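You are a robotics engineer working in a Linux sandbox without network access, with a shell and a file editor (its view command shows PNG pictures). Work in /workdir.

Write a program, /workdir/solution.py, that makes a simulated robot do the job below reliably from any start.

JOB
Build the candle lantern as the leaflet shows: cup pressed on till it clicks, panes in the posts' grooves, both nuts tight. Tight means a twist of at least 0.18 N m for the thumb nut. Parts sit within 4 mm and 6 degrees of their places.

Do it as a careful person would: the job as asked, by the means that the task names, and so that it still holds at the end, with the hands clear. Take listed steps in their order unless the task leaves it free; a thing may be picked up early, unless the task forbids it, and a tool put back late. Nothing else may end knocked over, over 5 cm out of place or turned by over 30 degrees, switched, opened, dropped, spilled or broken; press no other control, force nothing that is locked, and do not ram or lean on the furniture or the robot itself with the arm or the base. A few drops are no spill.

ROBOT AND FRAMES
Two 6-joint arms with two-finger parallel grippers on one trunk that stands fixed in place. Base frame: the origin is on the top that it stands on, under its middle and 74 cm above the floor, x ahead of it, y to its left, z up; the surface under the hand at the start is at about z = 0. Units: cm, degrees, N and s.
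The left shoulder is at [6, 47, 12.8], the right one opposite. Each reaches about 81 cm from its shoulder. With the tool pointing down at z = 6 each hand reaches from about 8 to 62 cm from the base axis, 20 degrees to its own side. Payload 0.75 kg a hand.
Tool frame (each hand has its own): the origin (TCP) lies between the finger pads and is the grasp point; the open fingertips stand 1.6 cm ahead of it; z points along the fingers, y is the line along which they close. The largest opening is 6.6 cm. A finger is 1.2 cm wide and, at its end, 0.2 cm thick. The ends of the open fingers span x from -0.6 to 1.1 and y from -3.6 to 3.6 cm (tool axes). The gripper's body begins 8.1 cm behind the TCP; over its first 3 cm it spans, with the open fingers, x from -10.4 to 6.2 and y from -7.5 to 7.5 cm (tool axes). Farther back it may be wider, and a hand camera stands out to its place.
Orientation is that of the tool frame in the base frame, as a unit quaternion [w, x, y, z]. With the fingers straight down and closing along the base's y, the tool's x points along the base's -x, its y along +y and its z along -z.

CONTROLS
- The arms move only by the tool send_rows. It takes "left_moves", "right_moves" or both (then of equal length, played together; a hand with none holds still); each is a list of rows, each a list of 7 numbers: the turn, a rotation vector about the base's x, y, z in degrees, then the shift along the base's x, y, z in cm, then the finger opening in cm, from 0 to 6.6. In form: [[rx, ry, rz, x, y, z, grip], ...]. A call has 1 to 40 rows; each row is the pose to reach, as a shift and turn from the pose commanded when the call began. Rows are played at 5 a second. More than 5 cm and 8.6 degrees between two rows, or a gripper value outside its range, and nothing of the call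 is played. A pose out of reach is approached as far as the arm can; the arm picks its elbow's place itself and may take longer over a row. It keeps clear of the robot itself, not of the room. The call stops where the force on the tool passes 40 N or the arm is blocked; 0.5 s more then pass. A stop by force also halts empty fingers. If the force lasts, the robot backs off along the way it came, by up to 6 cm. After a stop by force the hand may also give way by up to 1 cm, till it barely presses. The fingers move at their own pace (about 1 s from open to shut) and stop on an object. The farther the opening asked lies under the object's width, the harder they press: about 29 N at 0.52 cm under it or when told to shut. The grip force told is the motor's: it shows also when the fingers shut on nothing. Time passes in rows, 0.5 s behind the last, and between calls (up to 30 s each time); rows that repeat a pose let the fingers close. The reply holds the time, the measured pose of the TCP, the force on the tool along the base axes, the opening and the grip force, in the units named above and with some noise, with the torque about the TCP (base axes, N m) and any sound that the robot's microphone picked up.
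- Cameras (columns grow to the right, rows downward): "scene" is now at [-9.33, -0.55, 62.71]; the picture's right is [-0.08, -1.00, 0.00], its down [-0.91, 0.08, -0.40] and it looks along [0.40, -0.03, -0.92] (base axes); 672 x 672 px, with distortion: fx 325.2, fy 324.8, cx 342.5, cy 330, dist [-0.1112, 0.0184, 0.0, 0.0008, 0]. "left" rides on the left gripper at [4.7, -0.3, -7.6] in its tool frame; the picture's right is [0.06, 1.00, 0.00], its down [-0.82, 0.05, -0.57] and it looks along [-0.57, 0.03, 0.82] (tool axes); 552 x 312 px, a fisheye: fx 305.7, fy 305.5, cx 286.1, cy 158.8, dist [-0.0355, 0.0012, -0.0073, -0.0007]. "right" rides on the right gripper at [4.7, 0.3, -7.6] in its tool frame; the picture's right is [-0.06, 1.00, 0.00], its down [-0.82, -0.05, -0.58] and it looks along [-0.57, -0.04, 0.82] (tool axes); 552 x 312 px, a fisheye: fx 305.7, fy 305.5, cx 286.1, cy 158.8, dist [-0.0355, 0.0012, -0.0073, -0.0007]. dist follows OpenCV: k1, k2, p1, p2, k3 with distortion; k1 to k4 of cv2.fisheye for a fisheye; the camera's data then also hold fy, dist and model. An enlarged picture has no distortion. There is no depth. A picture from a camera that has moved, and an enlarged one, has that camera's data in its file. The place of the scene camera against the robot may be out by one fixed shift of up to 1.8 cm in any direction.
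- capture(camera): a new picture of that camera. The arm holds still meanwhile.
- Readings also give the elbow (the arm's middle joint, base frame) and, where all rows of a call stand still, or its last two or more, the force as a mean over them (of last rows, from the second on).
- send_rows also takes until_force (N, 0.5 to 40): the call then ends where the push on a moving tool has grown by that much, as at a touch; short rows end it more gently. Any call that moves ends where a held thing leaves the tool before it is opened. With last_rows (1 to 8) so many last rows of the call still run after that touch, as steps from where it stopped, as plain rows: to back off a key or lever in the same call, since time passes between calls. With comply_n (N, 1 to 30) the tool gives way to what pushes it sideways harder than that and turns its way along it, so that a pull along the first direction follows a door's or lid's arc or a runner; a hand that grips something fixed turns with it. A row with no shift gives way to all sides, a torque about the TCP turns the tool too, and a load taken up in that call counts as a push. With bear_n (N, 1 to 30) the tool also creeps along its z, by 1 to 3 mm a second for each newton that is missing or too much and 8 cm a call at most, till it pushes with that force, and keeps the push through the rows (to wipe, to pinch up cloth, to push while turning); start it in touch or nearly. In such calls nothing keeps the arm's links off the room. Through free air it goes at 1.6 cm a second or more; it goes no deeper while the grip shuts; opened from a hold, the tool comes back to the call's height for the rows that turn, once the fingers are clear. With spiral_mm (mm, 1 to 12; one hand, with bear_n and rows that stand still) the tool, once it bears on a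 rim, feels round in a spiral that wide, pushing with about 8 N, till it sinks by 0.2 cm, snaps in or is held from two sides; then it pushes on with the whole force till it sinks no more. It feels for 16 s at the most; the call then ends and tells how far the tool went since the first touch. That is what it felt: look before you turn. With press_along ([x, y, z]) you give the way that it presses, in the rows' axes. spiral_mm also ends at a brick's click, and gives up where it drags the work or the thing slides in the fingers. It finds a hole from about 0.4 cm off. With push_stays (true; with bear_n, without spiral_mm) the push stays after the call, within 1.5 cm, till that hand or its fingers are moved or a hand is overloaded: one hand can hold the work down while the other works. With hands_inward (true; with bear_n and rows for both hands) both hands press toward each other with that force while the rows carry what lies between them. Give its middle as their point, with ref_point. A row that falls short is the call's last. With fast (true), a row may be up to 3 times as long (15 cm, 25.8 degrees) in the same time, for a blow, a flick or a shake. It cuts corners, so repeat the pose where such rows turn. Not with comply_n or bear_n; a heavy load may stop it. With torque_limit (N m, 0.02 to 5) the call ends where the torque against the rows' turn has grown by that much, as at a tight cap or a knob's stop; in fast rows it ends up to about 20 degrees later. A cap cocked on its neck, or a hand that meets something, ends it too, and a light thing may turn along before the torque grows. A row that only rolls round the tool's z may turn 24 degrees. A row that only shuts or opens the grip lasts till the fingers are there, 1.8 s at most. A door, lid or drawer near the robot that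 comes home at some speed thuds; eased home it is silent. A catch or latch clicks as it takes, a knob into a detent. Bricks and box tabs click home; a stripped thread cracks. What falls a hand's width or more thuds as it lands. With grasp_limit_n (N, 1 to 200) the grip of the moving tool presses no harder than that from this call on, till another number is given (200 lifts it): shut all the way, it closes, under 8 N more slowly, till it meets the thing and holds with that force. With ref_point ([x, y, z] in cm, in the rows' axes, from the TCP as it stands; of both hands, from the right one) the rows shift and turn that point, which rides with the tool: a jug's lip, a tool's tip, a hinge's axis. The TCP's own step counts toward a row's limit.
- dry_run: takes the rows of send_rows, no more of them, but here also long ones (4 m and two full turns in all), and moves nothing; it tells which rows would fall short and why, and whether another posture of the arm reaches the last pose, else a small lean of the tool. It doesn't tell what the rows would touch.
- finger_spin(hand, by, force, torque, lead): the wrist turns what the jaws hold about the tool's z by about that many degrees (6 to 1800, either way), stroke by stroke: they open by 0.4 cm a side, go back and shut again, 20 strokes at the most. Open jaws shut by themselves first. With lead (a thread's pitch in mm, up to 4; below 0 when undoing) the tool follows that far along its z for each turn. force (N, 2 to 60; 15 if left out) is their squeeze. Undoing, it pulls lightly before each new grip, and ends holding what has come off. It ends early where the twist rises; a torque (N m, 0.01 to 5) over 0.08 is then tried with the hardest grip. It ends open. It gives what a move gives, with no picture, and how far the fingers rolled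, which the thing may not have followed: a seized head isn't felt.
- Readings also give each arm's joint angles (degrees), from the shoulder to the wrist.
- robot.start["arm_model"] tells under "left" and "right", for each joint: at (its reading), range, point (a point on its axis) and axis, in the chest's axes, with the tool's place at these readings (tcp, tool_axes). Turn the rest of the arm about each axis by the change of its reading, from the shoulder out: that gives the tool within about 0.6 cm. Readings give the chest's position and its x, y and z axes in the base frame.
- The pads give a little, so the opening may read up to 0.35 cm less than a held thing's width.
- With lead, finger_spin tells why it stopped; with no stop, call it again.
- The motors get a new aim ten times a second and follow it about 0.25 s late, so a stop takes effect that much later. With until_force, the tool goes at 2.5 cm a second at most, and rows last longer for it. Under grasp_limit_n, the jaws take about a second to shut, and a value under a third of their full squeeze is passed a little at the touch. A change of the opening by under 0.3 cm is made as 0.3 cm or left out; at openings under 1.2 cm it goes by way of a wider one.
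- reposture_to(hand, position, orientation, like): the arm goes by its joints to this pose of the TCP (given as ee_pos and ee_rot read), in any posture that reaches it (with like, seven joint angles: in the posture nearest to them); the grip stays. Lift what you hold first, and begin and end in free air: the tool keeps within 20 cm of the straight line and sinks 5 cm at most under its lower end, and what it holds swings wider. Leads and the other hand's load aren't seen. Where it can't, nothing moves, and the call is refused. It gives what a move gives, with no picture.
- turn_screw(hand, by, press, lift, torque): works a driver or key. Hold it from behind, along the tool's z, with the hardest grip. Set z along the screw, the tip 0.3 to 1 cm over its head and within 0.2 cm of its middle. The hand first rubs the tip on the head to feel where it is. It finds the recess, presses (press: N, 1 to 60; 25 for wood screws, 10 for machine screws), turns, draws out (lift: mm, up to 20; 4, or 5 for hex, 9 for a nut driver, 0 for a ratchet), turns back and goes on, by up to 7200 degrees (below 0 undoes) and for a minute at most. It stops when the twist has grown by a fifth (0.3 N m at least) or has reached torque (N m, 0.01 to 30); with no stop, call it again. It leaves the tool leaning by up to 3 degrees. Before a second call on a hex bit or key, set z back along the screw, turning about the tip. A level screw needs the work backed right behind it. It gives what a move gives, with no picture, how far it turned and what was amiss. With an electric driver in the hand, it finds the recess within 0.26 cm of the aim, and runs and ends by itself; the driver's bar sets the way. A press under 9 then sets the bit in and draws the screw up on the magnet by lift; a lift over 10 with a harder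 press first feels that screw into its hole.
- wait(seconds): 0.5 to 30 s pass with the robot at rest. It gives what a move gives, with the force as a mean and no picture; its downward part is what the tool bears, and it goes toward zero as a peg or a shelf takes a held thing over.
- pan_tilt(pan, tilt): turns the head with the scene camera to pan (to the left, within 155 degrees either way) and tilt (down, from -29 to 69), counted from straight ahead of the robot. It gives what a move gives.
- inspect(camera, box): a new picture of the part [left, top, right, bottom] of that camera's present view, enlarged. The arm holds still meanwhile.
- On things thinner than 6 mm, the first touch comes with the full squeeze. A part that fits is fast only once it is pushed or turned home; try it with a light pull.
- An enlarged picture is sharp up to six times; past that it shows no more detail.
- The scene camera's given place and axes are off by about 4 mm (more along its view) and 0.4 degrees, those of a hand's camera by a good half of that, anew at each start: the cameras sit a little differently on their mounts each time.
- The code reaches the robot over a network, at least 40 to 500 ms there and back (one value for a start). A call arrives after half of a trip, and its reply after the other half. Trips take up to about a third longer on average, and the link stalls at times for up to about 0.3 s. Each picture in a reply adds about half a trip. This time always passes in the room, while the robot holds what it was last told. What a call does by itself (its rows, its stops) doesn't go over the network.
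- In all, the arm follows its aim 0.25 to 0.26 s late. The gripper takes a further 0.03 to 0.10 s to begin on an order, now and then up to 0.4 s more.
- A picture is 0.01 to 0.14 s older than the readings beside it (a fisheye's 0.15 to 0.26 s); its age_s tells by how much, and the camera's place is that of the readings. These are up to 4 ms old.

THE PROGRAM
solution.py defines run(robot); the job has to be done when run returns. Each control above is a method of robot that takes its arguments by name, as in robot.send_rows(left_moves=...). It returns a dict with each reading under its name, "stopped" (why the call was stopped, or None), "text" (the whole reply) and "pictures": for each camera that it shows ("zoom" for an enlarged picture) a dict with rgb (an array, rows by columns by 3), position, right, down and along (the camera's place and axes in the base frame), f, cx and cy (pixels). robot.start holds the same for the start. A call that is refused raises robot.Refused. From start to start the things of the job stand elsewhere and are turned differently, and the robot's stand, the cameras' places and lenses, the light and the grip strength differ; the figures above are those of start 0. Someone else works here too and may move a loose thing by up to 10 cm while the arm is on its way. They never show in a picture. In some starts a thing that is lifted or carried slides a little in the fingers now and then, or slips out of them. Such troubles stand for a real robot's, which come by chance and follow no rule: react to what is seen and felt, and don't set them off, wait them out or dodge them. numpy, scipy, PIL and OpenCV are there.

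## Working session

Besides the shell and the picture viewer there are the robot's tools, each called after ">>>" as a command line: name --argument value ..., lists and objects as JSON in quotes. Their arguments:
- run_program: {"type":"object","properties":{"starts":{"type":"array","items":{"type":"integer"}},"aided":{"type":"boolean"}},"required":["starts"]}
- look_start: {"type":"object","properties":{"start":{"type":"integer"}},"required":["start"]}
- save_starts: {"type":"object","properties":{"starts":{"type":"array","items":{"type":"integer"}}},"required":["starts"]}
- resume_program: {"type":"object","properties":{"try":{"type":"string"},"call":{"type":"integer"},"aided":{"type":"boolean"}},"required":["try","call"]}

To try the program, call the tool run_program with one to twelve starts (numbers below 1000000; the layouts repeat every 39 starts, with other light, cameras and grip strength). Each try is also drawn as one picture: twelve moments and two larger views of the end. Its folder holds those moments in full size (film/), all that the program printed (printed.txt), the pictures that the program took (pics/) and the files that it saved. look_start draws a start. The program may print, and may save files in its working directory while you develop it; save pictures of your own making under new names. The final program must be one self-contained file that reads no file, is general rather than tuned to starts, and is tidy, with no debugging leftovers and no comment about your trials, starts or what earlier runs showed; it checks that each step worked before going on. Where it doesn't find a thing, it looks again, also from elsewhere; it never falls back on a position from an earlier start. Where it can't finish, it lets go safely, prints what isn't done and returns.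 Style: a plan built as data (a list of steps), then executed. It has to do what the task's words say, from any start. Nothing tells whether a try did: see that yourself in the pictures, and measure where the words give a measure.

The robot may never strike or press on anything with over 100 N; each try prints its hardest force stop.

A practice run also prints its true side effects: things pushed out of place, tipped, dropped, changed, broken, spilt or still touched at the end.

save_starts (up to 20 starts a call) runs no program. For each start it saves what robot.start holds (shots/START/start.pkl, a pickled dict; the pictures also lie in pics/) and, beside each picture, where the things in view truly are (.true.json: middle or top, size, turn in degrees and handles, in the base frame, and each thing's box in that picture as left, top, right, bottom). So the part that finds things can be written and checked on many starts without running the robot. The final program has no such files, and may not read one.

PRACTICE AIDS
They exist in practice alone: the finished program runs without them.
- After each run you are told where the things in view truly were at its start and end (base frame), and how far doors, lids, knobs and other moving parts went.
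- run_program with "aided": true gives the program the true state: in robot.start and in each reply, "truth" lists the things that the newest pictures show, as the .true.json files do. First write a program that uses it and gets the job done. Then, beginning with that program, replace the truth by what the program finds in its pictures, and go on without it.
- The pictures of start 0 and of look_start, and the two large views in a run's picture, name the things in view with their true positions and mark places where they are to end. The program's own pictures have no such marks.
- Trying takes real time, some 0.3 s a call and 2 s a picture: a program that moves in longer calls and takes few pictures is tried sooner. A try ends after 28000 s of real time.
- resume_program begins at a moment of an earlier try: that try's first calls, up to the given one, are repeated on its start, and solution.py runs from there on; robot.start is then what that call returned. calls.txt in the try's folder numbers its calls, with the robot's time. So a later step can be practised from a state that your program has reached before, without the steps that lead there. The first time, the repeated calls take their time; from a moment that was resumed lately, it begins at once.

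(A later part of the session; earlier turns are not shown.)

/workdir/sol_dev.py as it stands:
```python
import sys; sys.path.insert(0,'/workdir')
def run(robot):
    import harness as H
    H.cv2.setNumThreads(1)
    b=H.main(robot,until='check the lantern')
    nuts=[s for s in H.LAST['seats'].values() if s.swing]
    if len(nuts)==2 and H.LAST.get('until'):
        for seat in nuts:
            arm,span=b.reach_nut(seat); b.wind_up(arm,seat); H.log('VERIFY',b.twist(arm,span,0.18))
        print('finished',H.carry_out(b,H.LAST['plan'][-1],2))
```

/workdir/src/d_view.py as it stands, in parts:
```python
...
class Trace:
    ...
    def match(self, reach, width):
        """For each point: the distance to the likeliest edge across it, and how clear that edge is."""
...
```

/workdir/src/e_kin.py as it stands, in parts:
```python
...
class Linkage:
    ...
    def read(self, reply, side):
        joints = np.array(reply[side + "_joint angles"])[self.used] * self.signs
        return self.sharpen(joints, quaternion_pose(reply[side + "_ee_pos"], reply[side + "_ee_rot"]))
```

```bash
cd /workdir; cat src/l_flat.py src/f_arm.py
```

```text
# ---------------------------------------------------------------- raising a pane that lies flat

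PLATE = Shape().box(PANE / 2, 4.15, 0, 0.32)  # a pane that lies along x
ON_PLATE = pose((-PANE / 2, 0, 0.16), np.c_[Y, Z, X])
TIPS = np.array([0.35, 0, 1.6])               # between the fingertips, in the tool's frame
SPREAD = 4.4                                  # the opening in which the fingertips drag or push a pane
ANGLES = (0, 0, 0, 0, 0.7, 1.6, 3.2, 5.5, 9, 15, 21, 27, 33, 28, 38, 32, 44)  # of a pane as its edge is lifted


def fingertips(place, heading, tilt=0.0):
    return pose(place, hand_down(heading, tilt)) @ pose(-TIPS)


def plate_of(part):
    """Where a pane that lies down is, seen from above."""
    along = part.pose[:3, 2]
    return flat(*apply(part.pose, PANE / 2 * Z)[:2], np.degrees(np.arctan2(along[1], along[0])))


class Raiser:
    """A pane is too wide to be gripped where it lies, so it is dragged to its rack and tipped up against that."""

    def __init__(self, shop, part):
        self.shop, self.part, self.arm, self.rig = shop, part, shop.glazier(), shop.rig
        self.without = [part, *shop.arm_bodies()]

    def room(self, plate):
        """How near the pane comes to anything at a pose."""
        things = [thing for thing in self.shop.things if thing not in self.without]
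        return min(gap(PLATE, plate, thing.shape, thing.pose) for thing in things) if self.shop.sight.over_table(plate[:3, 3], 8) else 0

    def best_track(self, tracks):
        """Of some lists of poses for the tool, the first along which the hand has room; or None."""
        space = self.shop.space(self.arm, self.without, opening=SPREAD)
        for tools in tracks:
            tools = [shifted(tools[0], 2.5 * Z), *tools]
            postures = [space.linkage.solve(tool) for tool in tools]
            if (all(joints is not None for joints in postures) and np.abs(np.diff(postures, axis=0)).max() < 30
                    and all(space.clearance(joints, table=False) > 0.7 for joints in postures)):
                return tools[1:]
        return None

    def checked(self, plates, holds, force):
        """A move of the pane through poses, as its end, the tool's poses and the force down; None if there is no room."""
        least = min(self.room(plates[0]) - 0.05, 0.7)
        tools = all(self.room(plate) > least for plate in plates[::-1]) and self.best_track(holds)
        return (plates[-1], tools, force) if tools else None

    def drag(self, start, shift):
        """The fingertips press on the pane's middle; that shifts it, but does not turn it."""
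        plates = straight(start, shifted(start, shift), 1.0)
        return self.checked(plates, ([plate @ fingertips(0.32 * Z, heading, tilt) for plate in plates]
                                     for tilt in (0, 20, -20) for heading in range(0, 360, 45)), 9.0)

    def swing(self, start, end, turn):
        """The fingertips push a long edge near one end; that turns the pane about a point beyond its other end."""
        side = end * np.sign(turn)
        plates = [start @ flat(-12.5 * end, 0, angle) @ flat(12.5 * end, 0) for angle in np.linspace(0, turn, 12)]
        track = [start @ flat(0, -1.3 * side), *plates]
        return self.checked(plates, ([plate @ fingertips((3.4 * end, -4.7 * side, 0), heading) for plate in track]
                                     for heading in (90, -90)), 0.0)

    def arc(self, wall):
        """The tool's poses as one fingertip pushes the pane to a wall, lifts it, and gets under it to a grip."""
        def track(tilt, side):
            axes, finger = rot(-tilt * Y) @ hand_down(90 * side), TIPS + side * SPREAD / 2 * Y
            places = [(-PANE - spare, 0, 0.06) for spare in (2.7, 1.8, 0.9, 0.2)]
            places += [rot(angle * Y) @ (-PANE, 0, 0.06) - 0.25 * np.sin(np.radians(angle)) * X for angle in ANGLES]
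            places += [rot(angle * Y) @ (1.4 - PANE, 0, 0) for angle in np.linspace(20, 79 - tilt, 6)]
            foot = wall @ pose((-0.16, 0, 0), axes @ hand_down(0).T)
            return [wall @ pose(place, axes) @ pose(-finger) for place in places] + [foot @ GLASS.grips(0)[0]]

        return self.best_track(track(tilt, side) for tilt in (17, 27) for side in (1, -1))

    def walls(self):
        """Poses at the foot of the rack's sides, with x into it, at which the pane can be tipped up."""
        rack = self.shop.pane_rack
        sides = [flat(0, 0, turn) @ flat(-5.2, along) for turn in (0, 180) for along in (0, -5.5, 5.5)]
        walls = [rack.pose @ side for side in sides + [flat(0, 0, turn) @ flat(-10.0, 0) for turn in (90, 270)]]
        return [wall for wall in walls if self.room(wall @ flat(-PANE / 2 - 1.2, 0)) > 0.8 and self.arc(wall)]

    def route(self):
        """The fewest moves that bring the pane square in front of a wall, and that wall; or None."""
        walls, start = self.walls(), plate_of(self.part)
        queue, seen = [(start, [])], set()
        for plate, moves in islice(queue, 400 * bool(walls)):
            turns = [wrap(yaw_of(wall) - yaw_of(plate), 180) for wall in walls]
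            for wall in sorted((wall for wall, turn in zip(walls, turns) if abs(turn) < 10),
                               key=lambda wall: length((wall - plate)[:2, 3])):
                shift = apply(wall, (-PANE / 2 - 1.3, 0, 0)) - plate[:3, 3]
                last = [self.drag(plate, shift)] if length(shift) > 0.7 else []
                if all(last):
                    return moves + last, wall
            options = [self.swing(plate, end, turn) for end in (1, -1)
                       for turn in {round(np.clip(turn, -45, 45)) for turn in turns if abs(turn) >= 10}]
            options += [self.drag(plate, span * rot(heading * Z) @ X) for span in (3.5, 8) for heading in range(0, 360, 45)
                        if (tuple(np.rint((plate[:2, 3] + span * rot(heading * Z)[:2, 0]) / 2.5)), round(yaw_of(plate))) not in seen]
            for move in filter(None, options):
                key = tuple(np.rint(move[0][:2, 3] / 2.5)), round(yaw_of(move[0]))
                if key not in seen:
                    seen.add(key)
                    queue.append((move[0], moves + [move]))
        return None

    def clear_route(self):
        """A route, with the small parts moved out of it where it cannot go round them."""
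        shop, found = self.shop, self.route()
        if not found:
            loose = [part for part in shop.parts() if movable(part)]
            self.without += loose
            found = self.route()
            if not found:
                raise Trouble("there is no room to raise the pane")
            stops = [plate_of(self.part), *[move[0] for move in found[0]], found[1] @ flat(-PANE / 2, 0)]
            plates = [plate for leg in pairwise(stops) for plate in straight(*leg, 3.0)]
            for part in loose:
                if min(gap(BASE.shape.block_around, plate, part.shape, part.pose) for plate in plates) < 0.5:
                    shop.shift(part, self.arm, [*plates, shop.base.pose])
            del self.without[-len(loose):]
        return found

    def touch(self, tool):
        """Bring the fingertips down at a pose till they touch; gives how much higher that is."""
        self.arm.opening = SPREAD
        self.shop.hover(self.arm, [shifted(tool, rise * Z) for rise in (4, 2.5)])
        self.rig.slide(self.arm, shifted(tool, 1.0 * Z))
        self.rig.settle(self.arm, shifted(tool, 0.8 * Z), TIPS, 0.2)
        return self.rig.creep(self.arm, shifted(tool, -0.9 * Z), TIPS) - 0.9

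    def lift_off(self):
        self.rig.slide(self.arm, shifted(self.arm.hand.pose, 3 * Z))

    def skim(self, tools):
        """Lead the fingertips through poses just over the table; gives how much higher than thought that is."""
        rise, bands = self.touch(tools[0]), self.arm.play.bands
        for tool in tools:
            self.rig.slide(self.arm, shifted(tool, (rise + 0.15) * Z))
            self.arm.play.bands = bands
            log('   skim', offset(shifted(tool, (rise + 0.15) * Z), self.arm.hand.pose), self.arm.force)
        return rise

    def make(self, end, tools, force):
        if force:
            rise = self.touch(tools[0]) + 0.05
            pull = 0.12 * unit((tools[-1] - tools[0])[:3, 3]) - Z
            for tool in (tools[0], tools[-1]):
                self.rig.bear(self.arm, shifted(tool, rise * Z), force * pull, 1.0)
        else:
            rise = self.skim(tools)
        log('MOVE', force, rise, offset(tools[-1], self.arm.hand.pose), self.arm.force)
        self.lift_off()
        self.part.pose = end @ ON_PLATE

    def lift_edge(self, wall, tools, rise):
        """Press one fingertip low on the pane's edge and lift that by friction, till the finger slips under it."""
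        arm, aside, ahead, force = self.arm, np.zeros(3), 0.0, 1.0
        tip = TIPS - np.sign(tools[0][2, 1]) * SPREAD / 2 * Y
        for tool, angle in zip(tools, ANGLES):
            inward = wall[:3, :3] @ rot(angle * Y) @ X
            force += angle == 0 and arm.squeeze < 5
            tool, aside = shifted(tool, rise * Z + ahead * inward), aside - (aside @ inward) * inward
            self.rig.bear(arm, shifted(tool, aside), force * inward - 0.7 * (angle < 2) * Z, 0.06 + angle / 70)
            miss = apply(tool, tip) - apply(arm.hand.pose, tip)
            log('ARC', angle, miss, 'radial %.2f ahead %.2f' % (miss @ inward, ahead), aside, force, arm.force, arm.squeeze)
            if miss @ inward < -0.5 and angle:
                return
            aside, ahead = aside + 0.4 * miss, ahead + min(0.07 - miss @ inward, 0.2)
        raise Trouble("the finger does not get under the pane")

    def tip_up(self, wall):
        """Tip the pane up against a wall, and grip it."""
        tools = self.arc(wall)
        self.lift_edge(wall, tools[4:], self.skim(tools[:4]) + 0.03)
        height = self.arm.hand.place[2]
        for tool in tools[4 + len(ANGLES):-1]:
            if tool[2, 3] > height:
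                self.rig.slide(self.arm, tool)
        self.rig.slide(self.arm, tools[-1], 0.8)
        spy(0)
        grip = GLASS.grips(0)[0]
        self.part.pose = tools[-1] @ inv(grip)
        self.shop.close_on(self.arm, self.part, grip)


# ---------------------------------------------------------------- moving the arms

class Trouble(Exception):
    """A step did not go as it should; it may be tried again."""


class Play:
    """The dead bands of an arm's joints: how far an aim must lead its joint before friction lets it go."""

    HALF = np.array([0.17, 0.8, 0.38, 0.18, 0.26, 0.15])
    SCATTER = np.array([0.06, 0.15, 0.15, 0.08, 0.13, 0.1])

    def __init__(self):
        self.bands = np.c_[np.zeros(6), self.HALF]  # middle and half width
        self.doubt = np.array([np.diag([1.0, 0.1]) * half**2 for half in self.HALF])

    def lead(self, way):
        return self.bands[:, 0] + way * self.bands[:, 1]

    def learn(self, way, short, travel):
        """Take in how far the joints, last moving that way, have stopped short."""
        growth = np.c_[self.SCATTER**2 * (0.15 + travel / 2), self.HALF**2 * travel / 2000]
        doubt = self.doubt + growth[:, None] * np.eye(2)
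        row = np.c_[np.ones(6), way]
        spread = np.einsum("jab,jb->ja", doubt, row)
        gain = np.abs(way)[:, None] * spread / (np.sum(spread * row, 1) + self.SCATTER**2)[:, None]
        self.bands = self.bands + gain * short[:, None]
        self.bands[:, 1] = self.bands[:, 1].clip(0.3 * self.HALF, 2 * self.HALF)
        self.doubt = doubt - gain[:, :, None] * spread[:, None]


class Arm:
    """One arm: where it is, what it was told, and what it holds."""

    def __init__(self, start, side):
        self.side, self.linkage, self.play = side, Linkage(start, side), Play()
        self.hand = Body(side + " hand")
        self.limbs = [Body(side + " limb", limb_shape(3.2, span)) for span in self.linkage.lengths[:2]]
        self.pedestal = Body(side + " pedestal", pedestal_shape(), flat(*self.linkage.shoulder[:2]))
        self.note(start)
        self.mount = inv(self.linkage.told(self.joints)) @ camera_pose(start["pictures"][side])
        self.camera = Body(side + " camera", None, self.mount, self.hand)
        self.aim, self.way = self.joints, np.zeros(6)
        self.opening, self.held = WIDE, None

    def note(self, reply):
        self.width, self.squeeze = reply[self.side + "_grip_width"], reply[self.side + "_grip_force"]
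        self.force = np.array(reply[self.side + "_ft_force"])
        self.moment = np.array(reply[self.side + "_moment"])
        self.hand.shape = hand_shape(round(self.width, 1))
        self.stand(self.linkage.read(reply, self.side))

    def stand(self, joints):
        self.joints = joints
        self.hand.pose = self.linkage.real(joints)
        for limb, frame in zip(self.limbs, self.linkage.limb_poses(joints)):
            limb.pose = frame

    def aims(self, path):
        """Aims that lead the joints along a path: they go to the middle of the joints' play, then ahead of the joints."""
        at, aims = self.joints, []
        self.way = np.zeros(6)
        for joints in (at, *path):
            self.way, at = (self.way + (joints - at) / 0.06).clip(-1, 1), joints
            aims.append(joints + self.play.lead(self.way))
        return aims

    def rows(self, aims, openings=None):
        origin = self.linkage.told(self.aim)
        return [[*np.roll(offset(self.linkage.told(aim), origin), 3).tolist(), opening]
                for aim, opening in zip(aims, openings or [self.opening] * len(aims))]

    def line(self, goal, start=None):
        """Joint angles along the straight way to goal, or None where a part of it is out of reach."""
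        start = self.hand.pose if start is None else start
        step = offset(goal, start)
        count = int(max(length(step[:3]) / 1.5, length(step[3:]) / 5)) + 1
        path = [self.linkage.solve(moved(start, step * k / count), self.linkage.STRETCH + 0.5)
                for k in range(1, count + 1)]
        return None if any(joints is None for joints in path) else path


def spread(paths, stride):
    """Paths that are played together ({arm: postures}) in steps of stride cm at most, without their starts."""
    dense = {arm: [] for arm in paths}
    for legs in zip(*map(pairwise, paths.values())):
        count = max(arm.linkage.rows_for(*leg, stride) for arm, leg in zip(paths, legs))
        for arm, leg in zip(paths, legs):
            dense[arm] += list(np.linspace(*leg, count + 1)[1:])
    return dense


class Rig:
    """The robot's controls, with both arms kept track of."""

    def __init__(self, robot):
        self.robot = robot
        self.left, self.right = self.arms = [Arm(robot.start, side) for side in ("left", "right")]
        self.heard = ""

    def note(self, reply):
        for arm in self.arms:
            arm.note(reply)
        self.heard += "".join(line for line in reply["text"].splitlines() if line.startswith("heard"))
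        return reply

    def send(self, aims, openings=None, **options):
        """Give the arms their aims ({arm: joint angles}), one a row."""
        moves = {arm.side + "_moves": arm.rows(path, openings) for arm, path in aims.items()}
        reply = self.note(self.robot.send_rows(**moves, **options))
        for arm, path in aims.items():
            arm.aim = path[-1]
            if reply["stopped"] or "out of reach" in reply["text"]:
                arm.aim, arm.way = arm.joints, np.zeros(6)
        return reply["stopped"]

    def drive(self, paths, stride=3.0, **options):
        """Lead arms together along their paths, at about stride cm a row; gives why they stopped, if they did."""
        paths = spread({arm: [arm.joints, *path] for arm, path in paths.items()}, stride)
        total = max(map(len, paths.values()))
        for first in range(0, total, 28):
            legs = {arm: [arm.joints, *path[first:first + 28]] for arm, path in paths.items()}
            aims = spread({arm: [arm.aim, *arm.aims(leg[1:])] for arm, leg in legs.items()}, 4.1)
            rest = 2 * (first + 28 >= total)
            stopped = self.send({arm: path + path[-1:] * rest for arm, path in aims.items()}, **options)
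            if stopped:
                return stopped
            for arm, leg in legs.items():
                arm.play.learn(arm.way, leg[-1] - arm.joints, length(leg[-1] - leg[0]))
        return None

    def travel(self, paths, stride=3.0):
        if self.drive(paths, stride):
            raise Trouble("a move was cut short")

    def grip(self, arms, opening, **options):
        for arm in arms:
            arm.opening = opening
        self.drive({arm: [arm.joints] for arm in arms}, **options)

    def ease(self, arm):
        """Take the aims to the middle of the joints' play, so that the arm neither pushes nor drifts when shaken."""
        self.drive({arm: [arm.joints]})

    def roll(self, arm, moves, **options):
        """Roll the tool and work the fingers, and leave the other joints be; moves are (turn, opening), one a row."""
        turns, openings = zip(*moves)
        arm.opening = openings[-1]
        return self.send({arm: [arm.aim + turn * np.eye(6)[5] for turn in np.cumsum(turns)]}, openings, **options)

    def push(self, arm, joints, force):
        """From a posture in touch with something, push straight down on it with about a force."""
        lead = arm.linkage.give(joints, -force * Z)
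        aim = joints + arm.play.lead((lead * Linkage.STIFFNESS).clip(-1, 1)) + lead
        return self.send({arm: spread({arm: [arm.aim, aim]}, 0.5)[arm] + [aim] * 3})

    def bear(self, arm, goal, force, stride):
        """Lead the tool straight to goal while it pushes with about a force."""
        path = arm.line(goal)
        if path is None:
            raise Trouble(f"the {arm.side} hand does not reach")
        aims = [aim + arm.linkage.give(joints, force) for aim, joints in zip(arm.aims(path)[1:], path)]
        aims = spread({arm: [arm.aim, *aims]}, stride)[arm] + aims[-1:] * 2
        if any(self.send({arm: aims[first:first + 40]}) for first in range(0, len(aims), 40)):
            raise Trouble("a push was cut short")

    def slide(self, arm, goal, stride=1.5):
        """Take the tool straight to goal."""
        path = arm.line(goal)
        if path is None:
            raise Trouble(f"the {arm.side} hand does not reach")
        self.travel({arm: path}, stride)

    def nudge(self, arm, goal, point, shift):
        """Shift a point of the tool, and take back a part of the tool's turn from goal."""
        at = arm.hand.pose @ pose(point)
        turn = offset(goal, at)[3:]
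        roll = (turn @ at[:3, 2]) * at[:3, 2]
        turn = turn * (length(turn - roll) > 0.5) + roll * (length(turn - roll) <= 0.5) * (length(roll) > 0.12)
        self.slide(arm, moved(at, np.r_[shift, 0.6 * turn]) @ pose(-np.asarray(point)))

    def settle(self, arm, goal, point=(0, 0, 0), within=0.08, tries=6):
        """Correct until a point of the tool is where it belongs at goal."""
        for _ in range(tries):
            miss = apply(goal, point) - apply(arm.hand.pose, point)
            if length(miss * [1, 1, 0.4]) < within:
                break
            self.nudge(arm, goal, point, miss)

    def creep(self, arm, goal, point=(0, 0, 0), step=0.3, push=7.0, way=-Z):
        """Go along way to goal in small steps, or till the resistance has grown by push; gives the way left."""
        free, bands, stalls = [], arm.play.bands, 0
        while True:
            before = apply(arm.hand.pose, point)
            miss = apply(goal, point) - before
            left = miss @ way
            if stalls > push / 3 or (stalls and free and -arm.force @ way > np.median(free) + push):
                arm.play.bands = bands
                return left
            if left < 0.1:
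                return left
            ahead = np.clip(left, 0.15, step)
            self.nudge(arm, goal, point, (stalls == 0) * 0.8 * (miss - left * way) + ahead * way)
            if (apply(arm.hand.pose, point) - before) @ way > 0.45 * ahead:
                free.append(-arm.force @ way)
                bands, stalls = arm.play.bands, 0
            else:
                stalls += 1
```

```bash
cd /workdir; cat solution.py x1.py edit1.py upgrade.py; cat dev.py | head -60; ls runs | tail -30; nproc
```

```text
import sys; sys.path.insert(0,'/workdir')
def run(robot):
    import x1 as X, dev, time
    from x1 import np,log,flat,rot,pose,Z,shifted,apply
    b,plan,k=X.load(robot,'046_start123/state_748.pkl'); arm=b.right; rig=b.rig
    part=[p for p in b.parts(X.GLASS) if p.parent is None][0]
    dev.spy=lambda k:(X.truth_pane(b))
    r=X.Raiser(b,part)
    try: r.tip_up(b.wall); b.look_in_hand(arm)
    except X.Trouble as e: log(e); r.lift_off()
    dev.spy(99); X.snap(b,arm,'end')
    X.save(b,plan,k)
from harness import *
import harness as H
def torque_lead(arm,joints,force):
    return np.degrees(arm.linkage.jacobian(joints)[:3]).T@force/100/Linkage.STIFFNESS
def bear(rig,arm,tools,forces,rest=2):
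    path=[arm.linkage.solve(t,59.5) for t in tools]
    aims=[a+torque_lead(arm,j,np.asarray(f,float)) for a,j,f in zip(arm.aims(path)[1:],path,forces)]
    aims=spread({arm:[arm.aim,*aims]},2.0)[arm]
    r=rig.send({arm:aims+aims[-1:]*rest})
    log('   bear',len(aims),'miss',offset(tools[-1],arm.hand.pose),'F',arm.force,r)
    return r
def tips(place,heading):
    return pose(place,hand_down(heading))@pose((-0.35,0,-1.6))
def truth_pane(b):
    R[0].capture(camera='scene')
    t=[t for t in R[0].truth if 'pane' in t['name'] and 'rack' not in t['name'] and np.hypot(t['centre'][0]-16.4,t['centre'][1]+6)>6.5]
    log('   TRUTH',[(k['centre'],k['yaw'],k['tilt'],k['foot_top_z']) for k in t]); return t
def snap(b,arm,name):
    v=b.sight.view(arm); z=b.sight.view(None,apply(arm.hand.pose,oblong(9,9,0)))
    mont([v.rgb,z.rgb],2,name+'.jpg'); return v,z
import re
def sub(path, old, new, count=1):
    s=open('src/'+path).read()
    assert s.count(old)>=1,(path,old[:60])
    assert count!=1 or s.count(old)==1,(path,old[:60],s.count(old))
    open('src/'+path,'w').write(s.replace(old,new))
def between(path, start, end, new):
    s=open('src/'+path).read()
    assert s.count(start)==1,(path,start,s.count(start))
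    a=s.index(start); b=s.index(end,a+len(start)) if end else len(s)
    open('src/'+path,'w').write(s[:a]+new+s[b:])
b.deck,b.base,b.post_rack,b.pane_rack=b.kit[:4]
if not b.under_way or len(b.under_way)==2: b.under_way=None,None,None
import glob,pickle,json,sys,time
for f in sorted(glob.glob('/workdir/src/*.py')): exec(compile(open(f).read(),f,'exec'))
np.set_printoptions(precision=2,suppress=True,linewidth=180)
from mont import mont
def pics(run): return [l for l in pickle.load(open(run+'/log.pkl','rb')) if l[5] is not None]
def overlay(view,bodies,screens=(),k=1,crop=None,gamma=0.8):
    im=cv2.resize((255*(view.rgb/255)**gamma).astype(np.uint8),None,fx=k,fy=k,interpolation=cv2.INTER_CUBIC)
    allp=[]
    for b in bodies:
        t=Trace(view,b,[*bodies,*screens],4.0)
        if len(t.points)==0: continue
        t.locate(); gap,clear=t.match(3,1); allp.append(t.pixels)
        for p,g,c in zip(t.pixels,gap,clear):
            q=np.rint((p+0.5)*k-0.5).astype(int)
            im[max(q[1],0):q[1]+1+(k>1),max(q[0],0):q[0]+1+(k>1)]=(0,255,0) if abs(g)<1 and c>0.4 else (255,0,255)
    if crop and allp:
        a=np.vstack(allp); c=((a.min(0)+a.max(0))/2*k).astype(int); c=c.clip(crop//2,np.maximum(np.array(im.shape[1::-1])-crop//2,crop//2))
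        im=im[max(c[1]-crop//2,0):c[1]+crop//2,max(c[0]-crop//2,0):c[0]+crop//2]
    return im
def filepic(base):
    p=json.load(open(base+'.json')); p['rgb']=cv2.imread(base+'.png')[...,::-1].copy(); return p
def rectify(view,frame,hx,hy,s=40):
    gx,gy=np.meshgrid(np.arange(-hx,hx,1/s),np.arange(hy,-hy,-1/s))
    px=view.project(apply(frame,np.stack([gx,gy,0*gx],-1))).astype(np.float32)
    return cv2.remap(view.rgb,px,None,cv2.INTER_CUBIC)
def pic_of(run,n):
    calls=[int(l.split()[0]) for l in open('/workdir/runs/%s/calls.txt'%run) if l.split()[-1] in('capture','inspect')]
    files=sorted((f for f in glob.glob('/workdir/runs/%s/pics/*.json'%run) if '.true' not in f),key=lambda f:int(f.split('/')[-1].split('_')[0]))
    return files[len(files)-len(calls)+calls.index(n)][:-5]
039_start118
039_start123
039_start125
039_start126
039_start127
039_start128
039_start131
039_start132
039_start133
039_start134
039_start136
039_start138
040_start123
041_start123
042_start123
043_start123
044_start123
045_start123
046_start123
047_start123
048_start123
049_start123
050_start123
051_start123
052_start123
053_start123
054_start123
055_start123
056_start123
057_start123
2
```

```bash
cd /workdir; cat > build.py <<'EOF'
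"""concatenate src/*.py into final.py, without dev lines"""
import glob,re,ast,sys
text=''.join(open(f).read() for f in sorted(glob.glob('/workdir/src/*.py')))
lines=[l for l in text.split('\n') if not re.match(r'\s*(log|spy)\(',l)]
head=open('/workdir/head.txt').read()
out=head+'\n'.join(lines)
tree=ast.parse(out)
assert 'log(' not in out and 'spy(' not in out
open('/workdir/final.py','w').write(out)
# unused names, long lines
for fn in ast.walk(tree):
    if isinstance(fn,ast.FunctionDef):
        st={n.id for n in ast.walk(fn) if isinstance(n,ast.Name) and isinstance(n.ctx,ast.Store)}|{a.arg for a in fn.args.args}
        ld={n.id for n in ast.walk(fn) if isinstance(n,ast.Name) and isinstance(n.ctx,ast.Load)}
        un=st-ld-{'_','self','cls'}
        if un: print('unused in',fn.name,un)
words=re.findall(r'\w+',out)
for n in ast.walk(tree):
    if isinstance(n,(ast.FunctionDef,ast.ClassDef)) and words.count(n.name)<2 and n.name not in('__init__','run'): print('never used',n.name)
for n in tree.body:
    if isinstance(n,ast.Assign):
        for t in ast.walk(n.targets[0]):
            if isinstance(t,ast.Name) and words.count(t.id)<2: print('never used',t.id)
long=[(i+1,len(l)) for i,l in enumerate(out.split('\n')) if len(l)>125]
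print(len(out.split('\n')),'lines; long:',long)
EOF
cat > head.txt <<'EOF'
"""Builds the candle lantern: cup, candle, posts, panes, top frame, hood, strap and nuts, in the leaflet's order.

The shapes of the parts are fitted to the edges in the pictures. That tells where the parts are, how a held part
lies in the fingers, and how far the soft arms truly are from their readings. The plan is at the end of the file.
"""

EOF
python3 build.py; cat src/e_kin.py | head -150
```

```text
never used Raiser
never used clear_route
never used tip_up
2655 lines; long: [(677, 126), (2444, 136), (2511, 133)]


# ---------------------------------------------------------------- an arm's geometry

def quaternion_pose(place, quaternion):
    return pose(place, Rotation.from_quat(np.roll(quaternion, -1)).as_matrix())


class Linkage:
    """Waist, shoulder, elbow, forearm roll, wrist and tool roll, with the errors of their readings."""

    STRETCH = 59.0  # farthest that the wrist is taken from the shoulder
    STIFFNESS = np.array([0.75, 4.6, 4.0, 0.17, 0.65, 0.17])  # N m for each degree that an aim leads its joint
    DRIFT = np.r_[[0.06] * 3, [0.15] * 3]  # what the model of the errors leaves unexplained

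    def __init__(self, start, side):
        model, used = start["arm_model"][side], [0, 1, 3, 4, 5, 6]
        points = np.array(model["point"]) + start["chest position"]
        mirror = np.sign(model["axis"][0][2])
        self.signs = np.array([mirror, 1, 1, mirror, 1, mirror])
        self.used = used
        self.limits = np.array(model["range"])[used]
        self.shoulder = points[1]
        upper = points[3] - points[1]
        self.lengths = length(np.array([upper, points[5] - points[3], model["tcp"] - np.array(model["point"][5])]))
        outward = np.cross(model["axis"][1], Z)
        self.bend = np.degrees(np.arctan2(upper @ outward, upper[2])) - model["at"][1]
        # errors: six joint zeros, four sags, the shoulder's pose, the tool's pose, the drift
        self.errors = np.zeros(28)
        self.doubt = np.diag(np.r_[1.0, 1.0, 1.0, 2.5, 2.5, 3.5, [0.6] * 4, 1.0, 1.0, 0.2, [0.5] * 3,
                                   [0.06] * 3, [0.4] * 3, self.DRIFT]**2)
        self.last_look, self.middle = None, (None, None)

    def chain(self, joints):
        """The tool's pose, and a point on each joint's axis and that axis."""
        waist = rot(joints[0] * Z)
        elbow = self.shoulder + waist @ rot((joints[1] + self.bend) * Y)[:, 2] * self.lengths[0]
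        forearm = waist @ rot((joints[1] + joints[2]) * Y)
        wrist = elbow + forearm[:, 2] * self.lengths[1]
        rolled = forearm @ rot(joints[3] * Z)
        tool = rolled @ rot(joints[4] * Y) @ rot(joints[5] * Z)
        points = np.array([self.shoulder, self.shoulder, elbow, wrist, wrist, wrist])
        axes = np.array([Z, waist[:, 1], waist[:, 1], forearm[:, 2], rolled[:, 1], tool[:, 2]])
        return pose(wrist + tool[:, 2] * self.lengths[2], tool), points, axes

    def told(self, joints):
        """The pose that the robot reports at these joint angles."""
        return self.chain(joints)[0]

    def limb_poses(self, joints):
        """Poses of the upper arm and the forearm, with z along them."""
        _, points, axes = self.chain(joints)
        ways = unit(np.diff(points[1:4], axis=0))
        return [pose(point, np.c_[np.cross(axes[1], way), axes[1], way]) for point, way in zip(points[1:3], ways)]

    def rows_for(self, start, end, stride):
        """How many rows the way between two postures takes."""
        steps = [self.jacobian(joints) @ (end - start) for joints in (start, (start + end) / 2, end)]
        return int(max(max(length(step[:3]), length(step[3:]) / 2) for step in steps) / stride) + 1

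    def jacobian(self, joints):
        tool, points, axes = self.chain(joints)
        return np.vstack([np.radians(np.cross(axes, tool[:3, 3] - points)).T, axes.T])

    def give(self, joints, force):
        """How far the aims must lead the joints for the tool to push with a force."""
        return force @ np.degrees(self.jacobian(joints)[:3]) / 100 / self.STIFFNESS

    def real(self, joints, errors=None):
        """Where the tool really is at these joint angles."""
        errors = self.errors if errors is None else errors
        load = np.degrees(self.jacobian(joints)[2]) / 50
        tool = self.told(joints + errors[:6] + load * np.r_[0, errors[6:10], 0])
        stand = pose(self.shoulder)
        return moved(moved(stand, errors[10:16]) @ inv(stand) @ tool @ moved(np.eye(4), errors[16:22]), errors[22:])

    def sensitivity(self, joints):
        now = self.real(joints)
        return np.array([offset(self.real(joints, self.errors + 0.01 * step), now) for step in np.eye(28)]).T * 100

    def expect(self, joints):
        """Get ready for a look from these joint angles; gives the covariance of the tool's pose."""
        travel = 99.0 if self.last_look is None else length(joints - self.last_look)
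        keep = np.r_[np.ones(22), np.full(6, 0.9 * np.exp(-travel / 15))]
        self.errors *= keep
        self.doubt = self.doubt * np.outer(keep, keep) + np.diag(np.r_[np.zeros(22), self.DRIFT**2] * (1 - keep**2))
        self.last_look = joints
        rows = self.sensitivity(joints)
        return rows @ self.doubt @ rows.T

    def learn(self, joints, seen, doubt):
        """Take in the tool's pose, and its covariance, as a look has corrected them."""
        rows = self.sensitivity(joints)
        before = rows @ self.doubt @ rows.T
        gain = self.doubt @ rows.T @ np.linalg.inv(before)
        self.doubt = self.doubt - gain @ (before - doubt) @ gain.T
        for _ in range(2):
            self.errors = self.errors + gain @ offset(seen, self.real(joints))

    def joints_told(self, goal, stretch=None):
        """Joint angles at which the robot reports this pose, or None where it is out of reach."""
        wrist = goal[:3, 3] - goal[:3, 2] * self.lengths[2] - self.shoulder
        span, (upper, fore, _) = length(wrist), self.lengths
        if not 8 < span < (stretch or upper + fore):
            return None
        waist = np.degrees(np.arctan2(wrist[1], wrist[0]))
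        slope = np.degrees(np.arctan2(length(wrist[:2]), wrist[2]))
        first = slope - np.degrees(np.arccos((upper**2 + span**2 - fore**2) / (2 * upper * span))) - self.bend
        second = slope + np.degrees(np.arccos((fore**2 + span**2 - upper**2) / (2 * fore * span)))
        rest = (rot(waist * Z) @ rot(second * Y)).T @ goal[:3, :3]
        wrist_angles = np.degrees([np.arctan2(rest[1, 2], rest[0, 2]), np.arccos(np.clip(rest[2, 2], -1, 1)),
                                   np.arctan2(rest[2, 1], -rest[2, 0])])
        return np.r_[waist, first, second - first, wrist_angles]

    def allowed(self, joints, spare=4.0):
        return (joints is not None and np.all(joints > self.limits[:, 0] + spare)
                and np.all(joints < self.limits[:, 1] - spare) and abs(joints[3]) < 110 and joints[4] > 12)

    def solve(self, goal, stretch=STRETCH):
        """Joint angles that really put the tool at goal, or None."""
        joints = self.joints_told(goal)
        for _ in range(3):
            if joints is None:
                return None
            told = goal @ inv(self.real(joints)) @ self.told(joints)
            joints = self.joints_told(told)
        if joints is None or self.joints_told(told, stretch) is None:
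            return None
        return joints if self.allowed(joints) else None

    def stretch(self, points):
        """How far the wrist is from the shoulder when the fingers point straight down at points near the middle."""
        key = self.errors.tobytes()
        if key != self.middle[0]:
            joints = np.array([-75 * np.sign(self.shoulder[1]), 45, 30, 0, 105, 0])
            real = self.real(joints)
            self.middle = key, self.chain(joints)[1][3] - real[:3, 3] + (real[:3, 2] + Z) * self.lengths[2]
        return length(points + self.middle[1] - self.shoulder)

    def sharpen(self, joints, reported):
        """Joint angles near the given ones that agree with a reported pose."""
        scale = np.r_[[1 / 0.007] * 3, [1 / 0.04] * 3]
        rows = np.vstack([self.jacobian(joints) * scale[:, None], np.eye(6) / 0.1])
        gaps = np.r_[offset(reported, self.told(joints)) * scale, np.zeros(6)]
        return joints + np.linalg.lstsq(rows, gaps, rcond=None)[0]

    def read(self, reply, side):
        joints = np.array(reply[side + "_joint angles"])[self.used] * self.signs
        return self.sharpen(joints, quaternion_pose(reply[side + "_ee_pos"], reply[side + "_ee_rot"]))
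```

```bash
cd /workdir; cp solution.py x_pane.py; cp sol_dev.py solution.py
```

```text
(no output)
```

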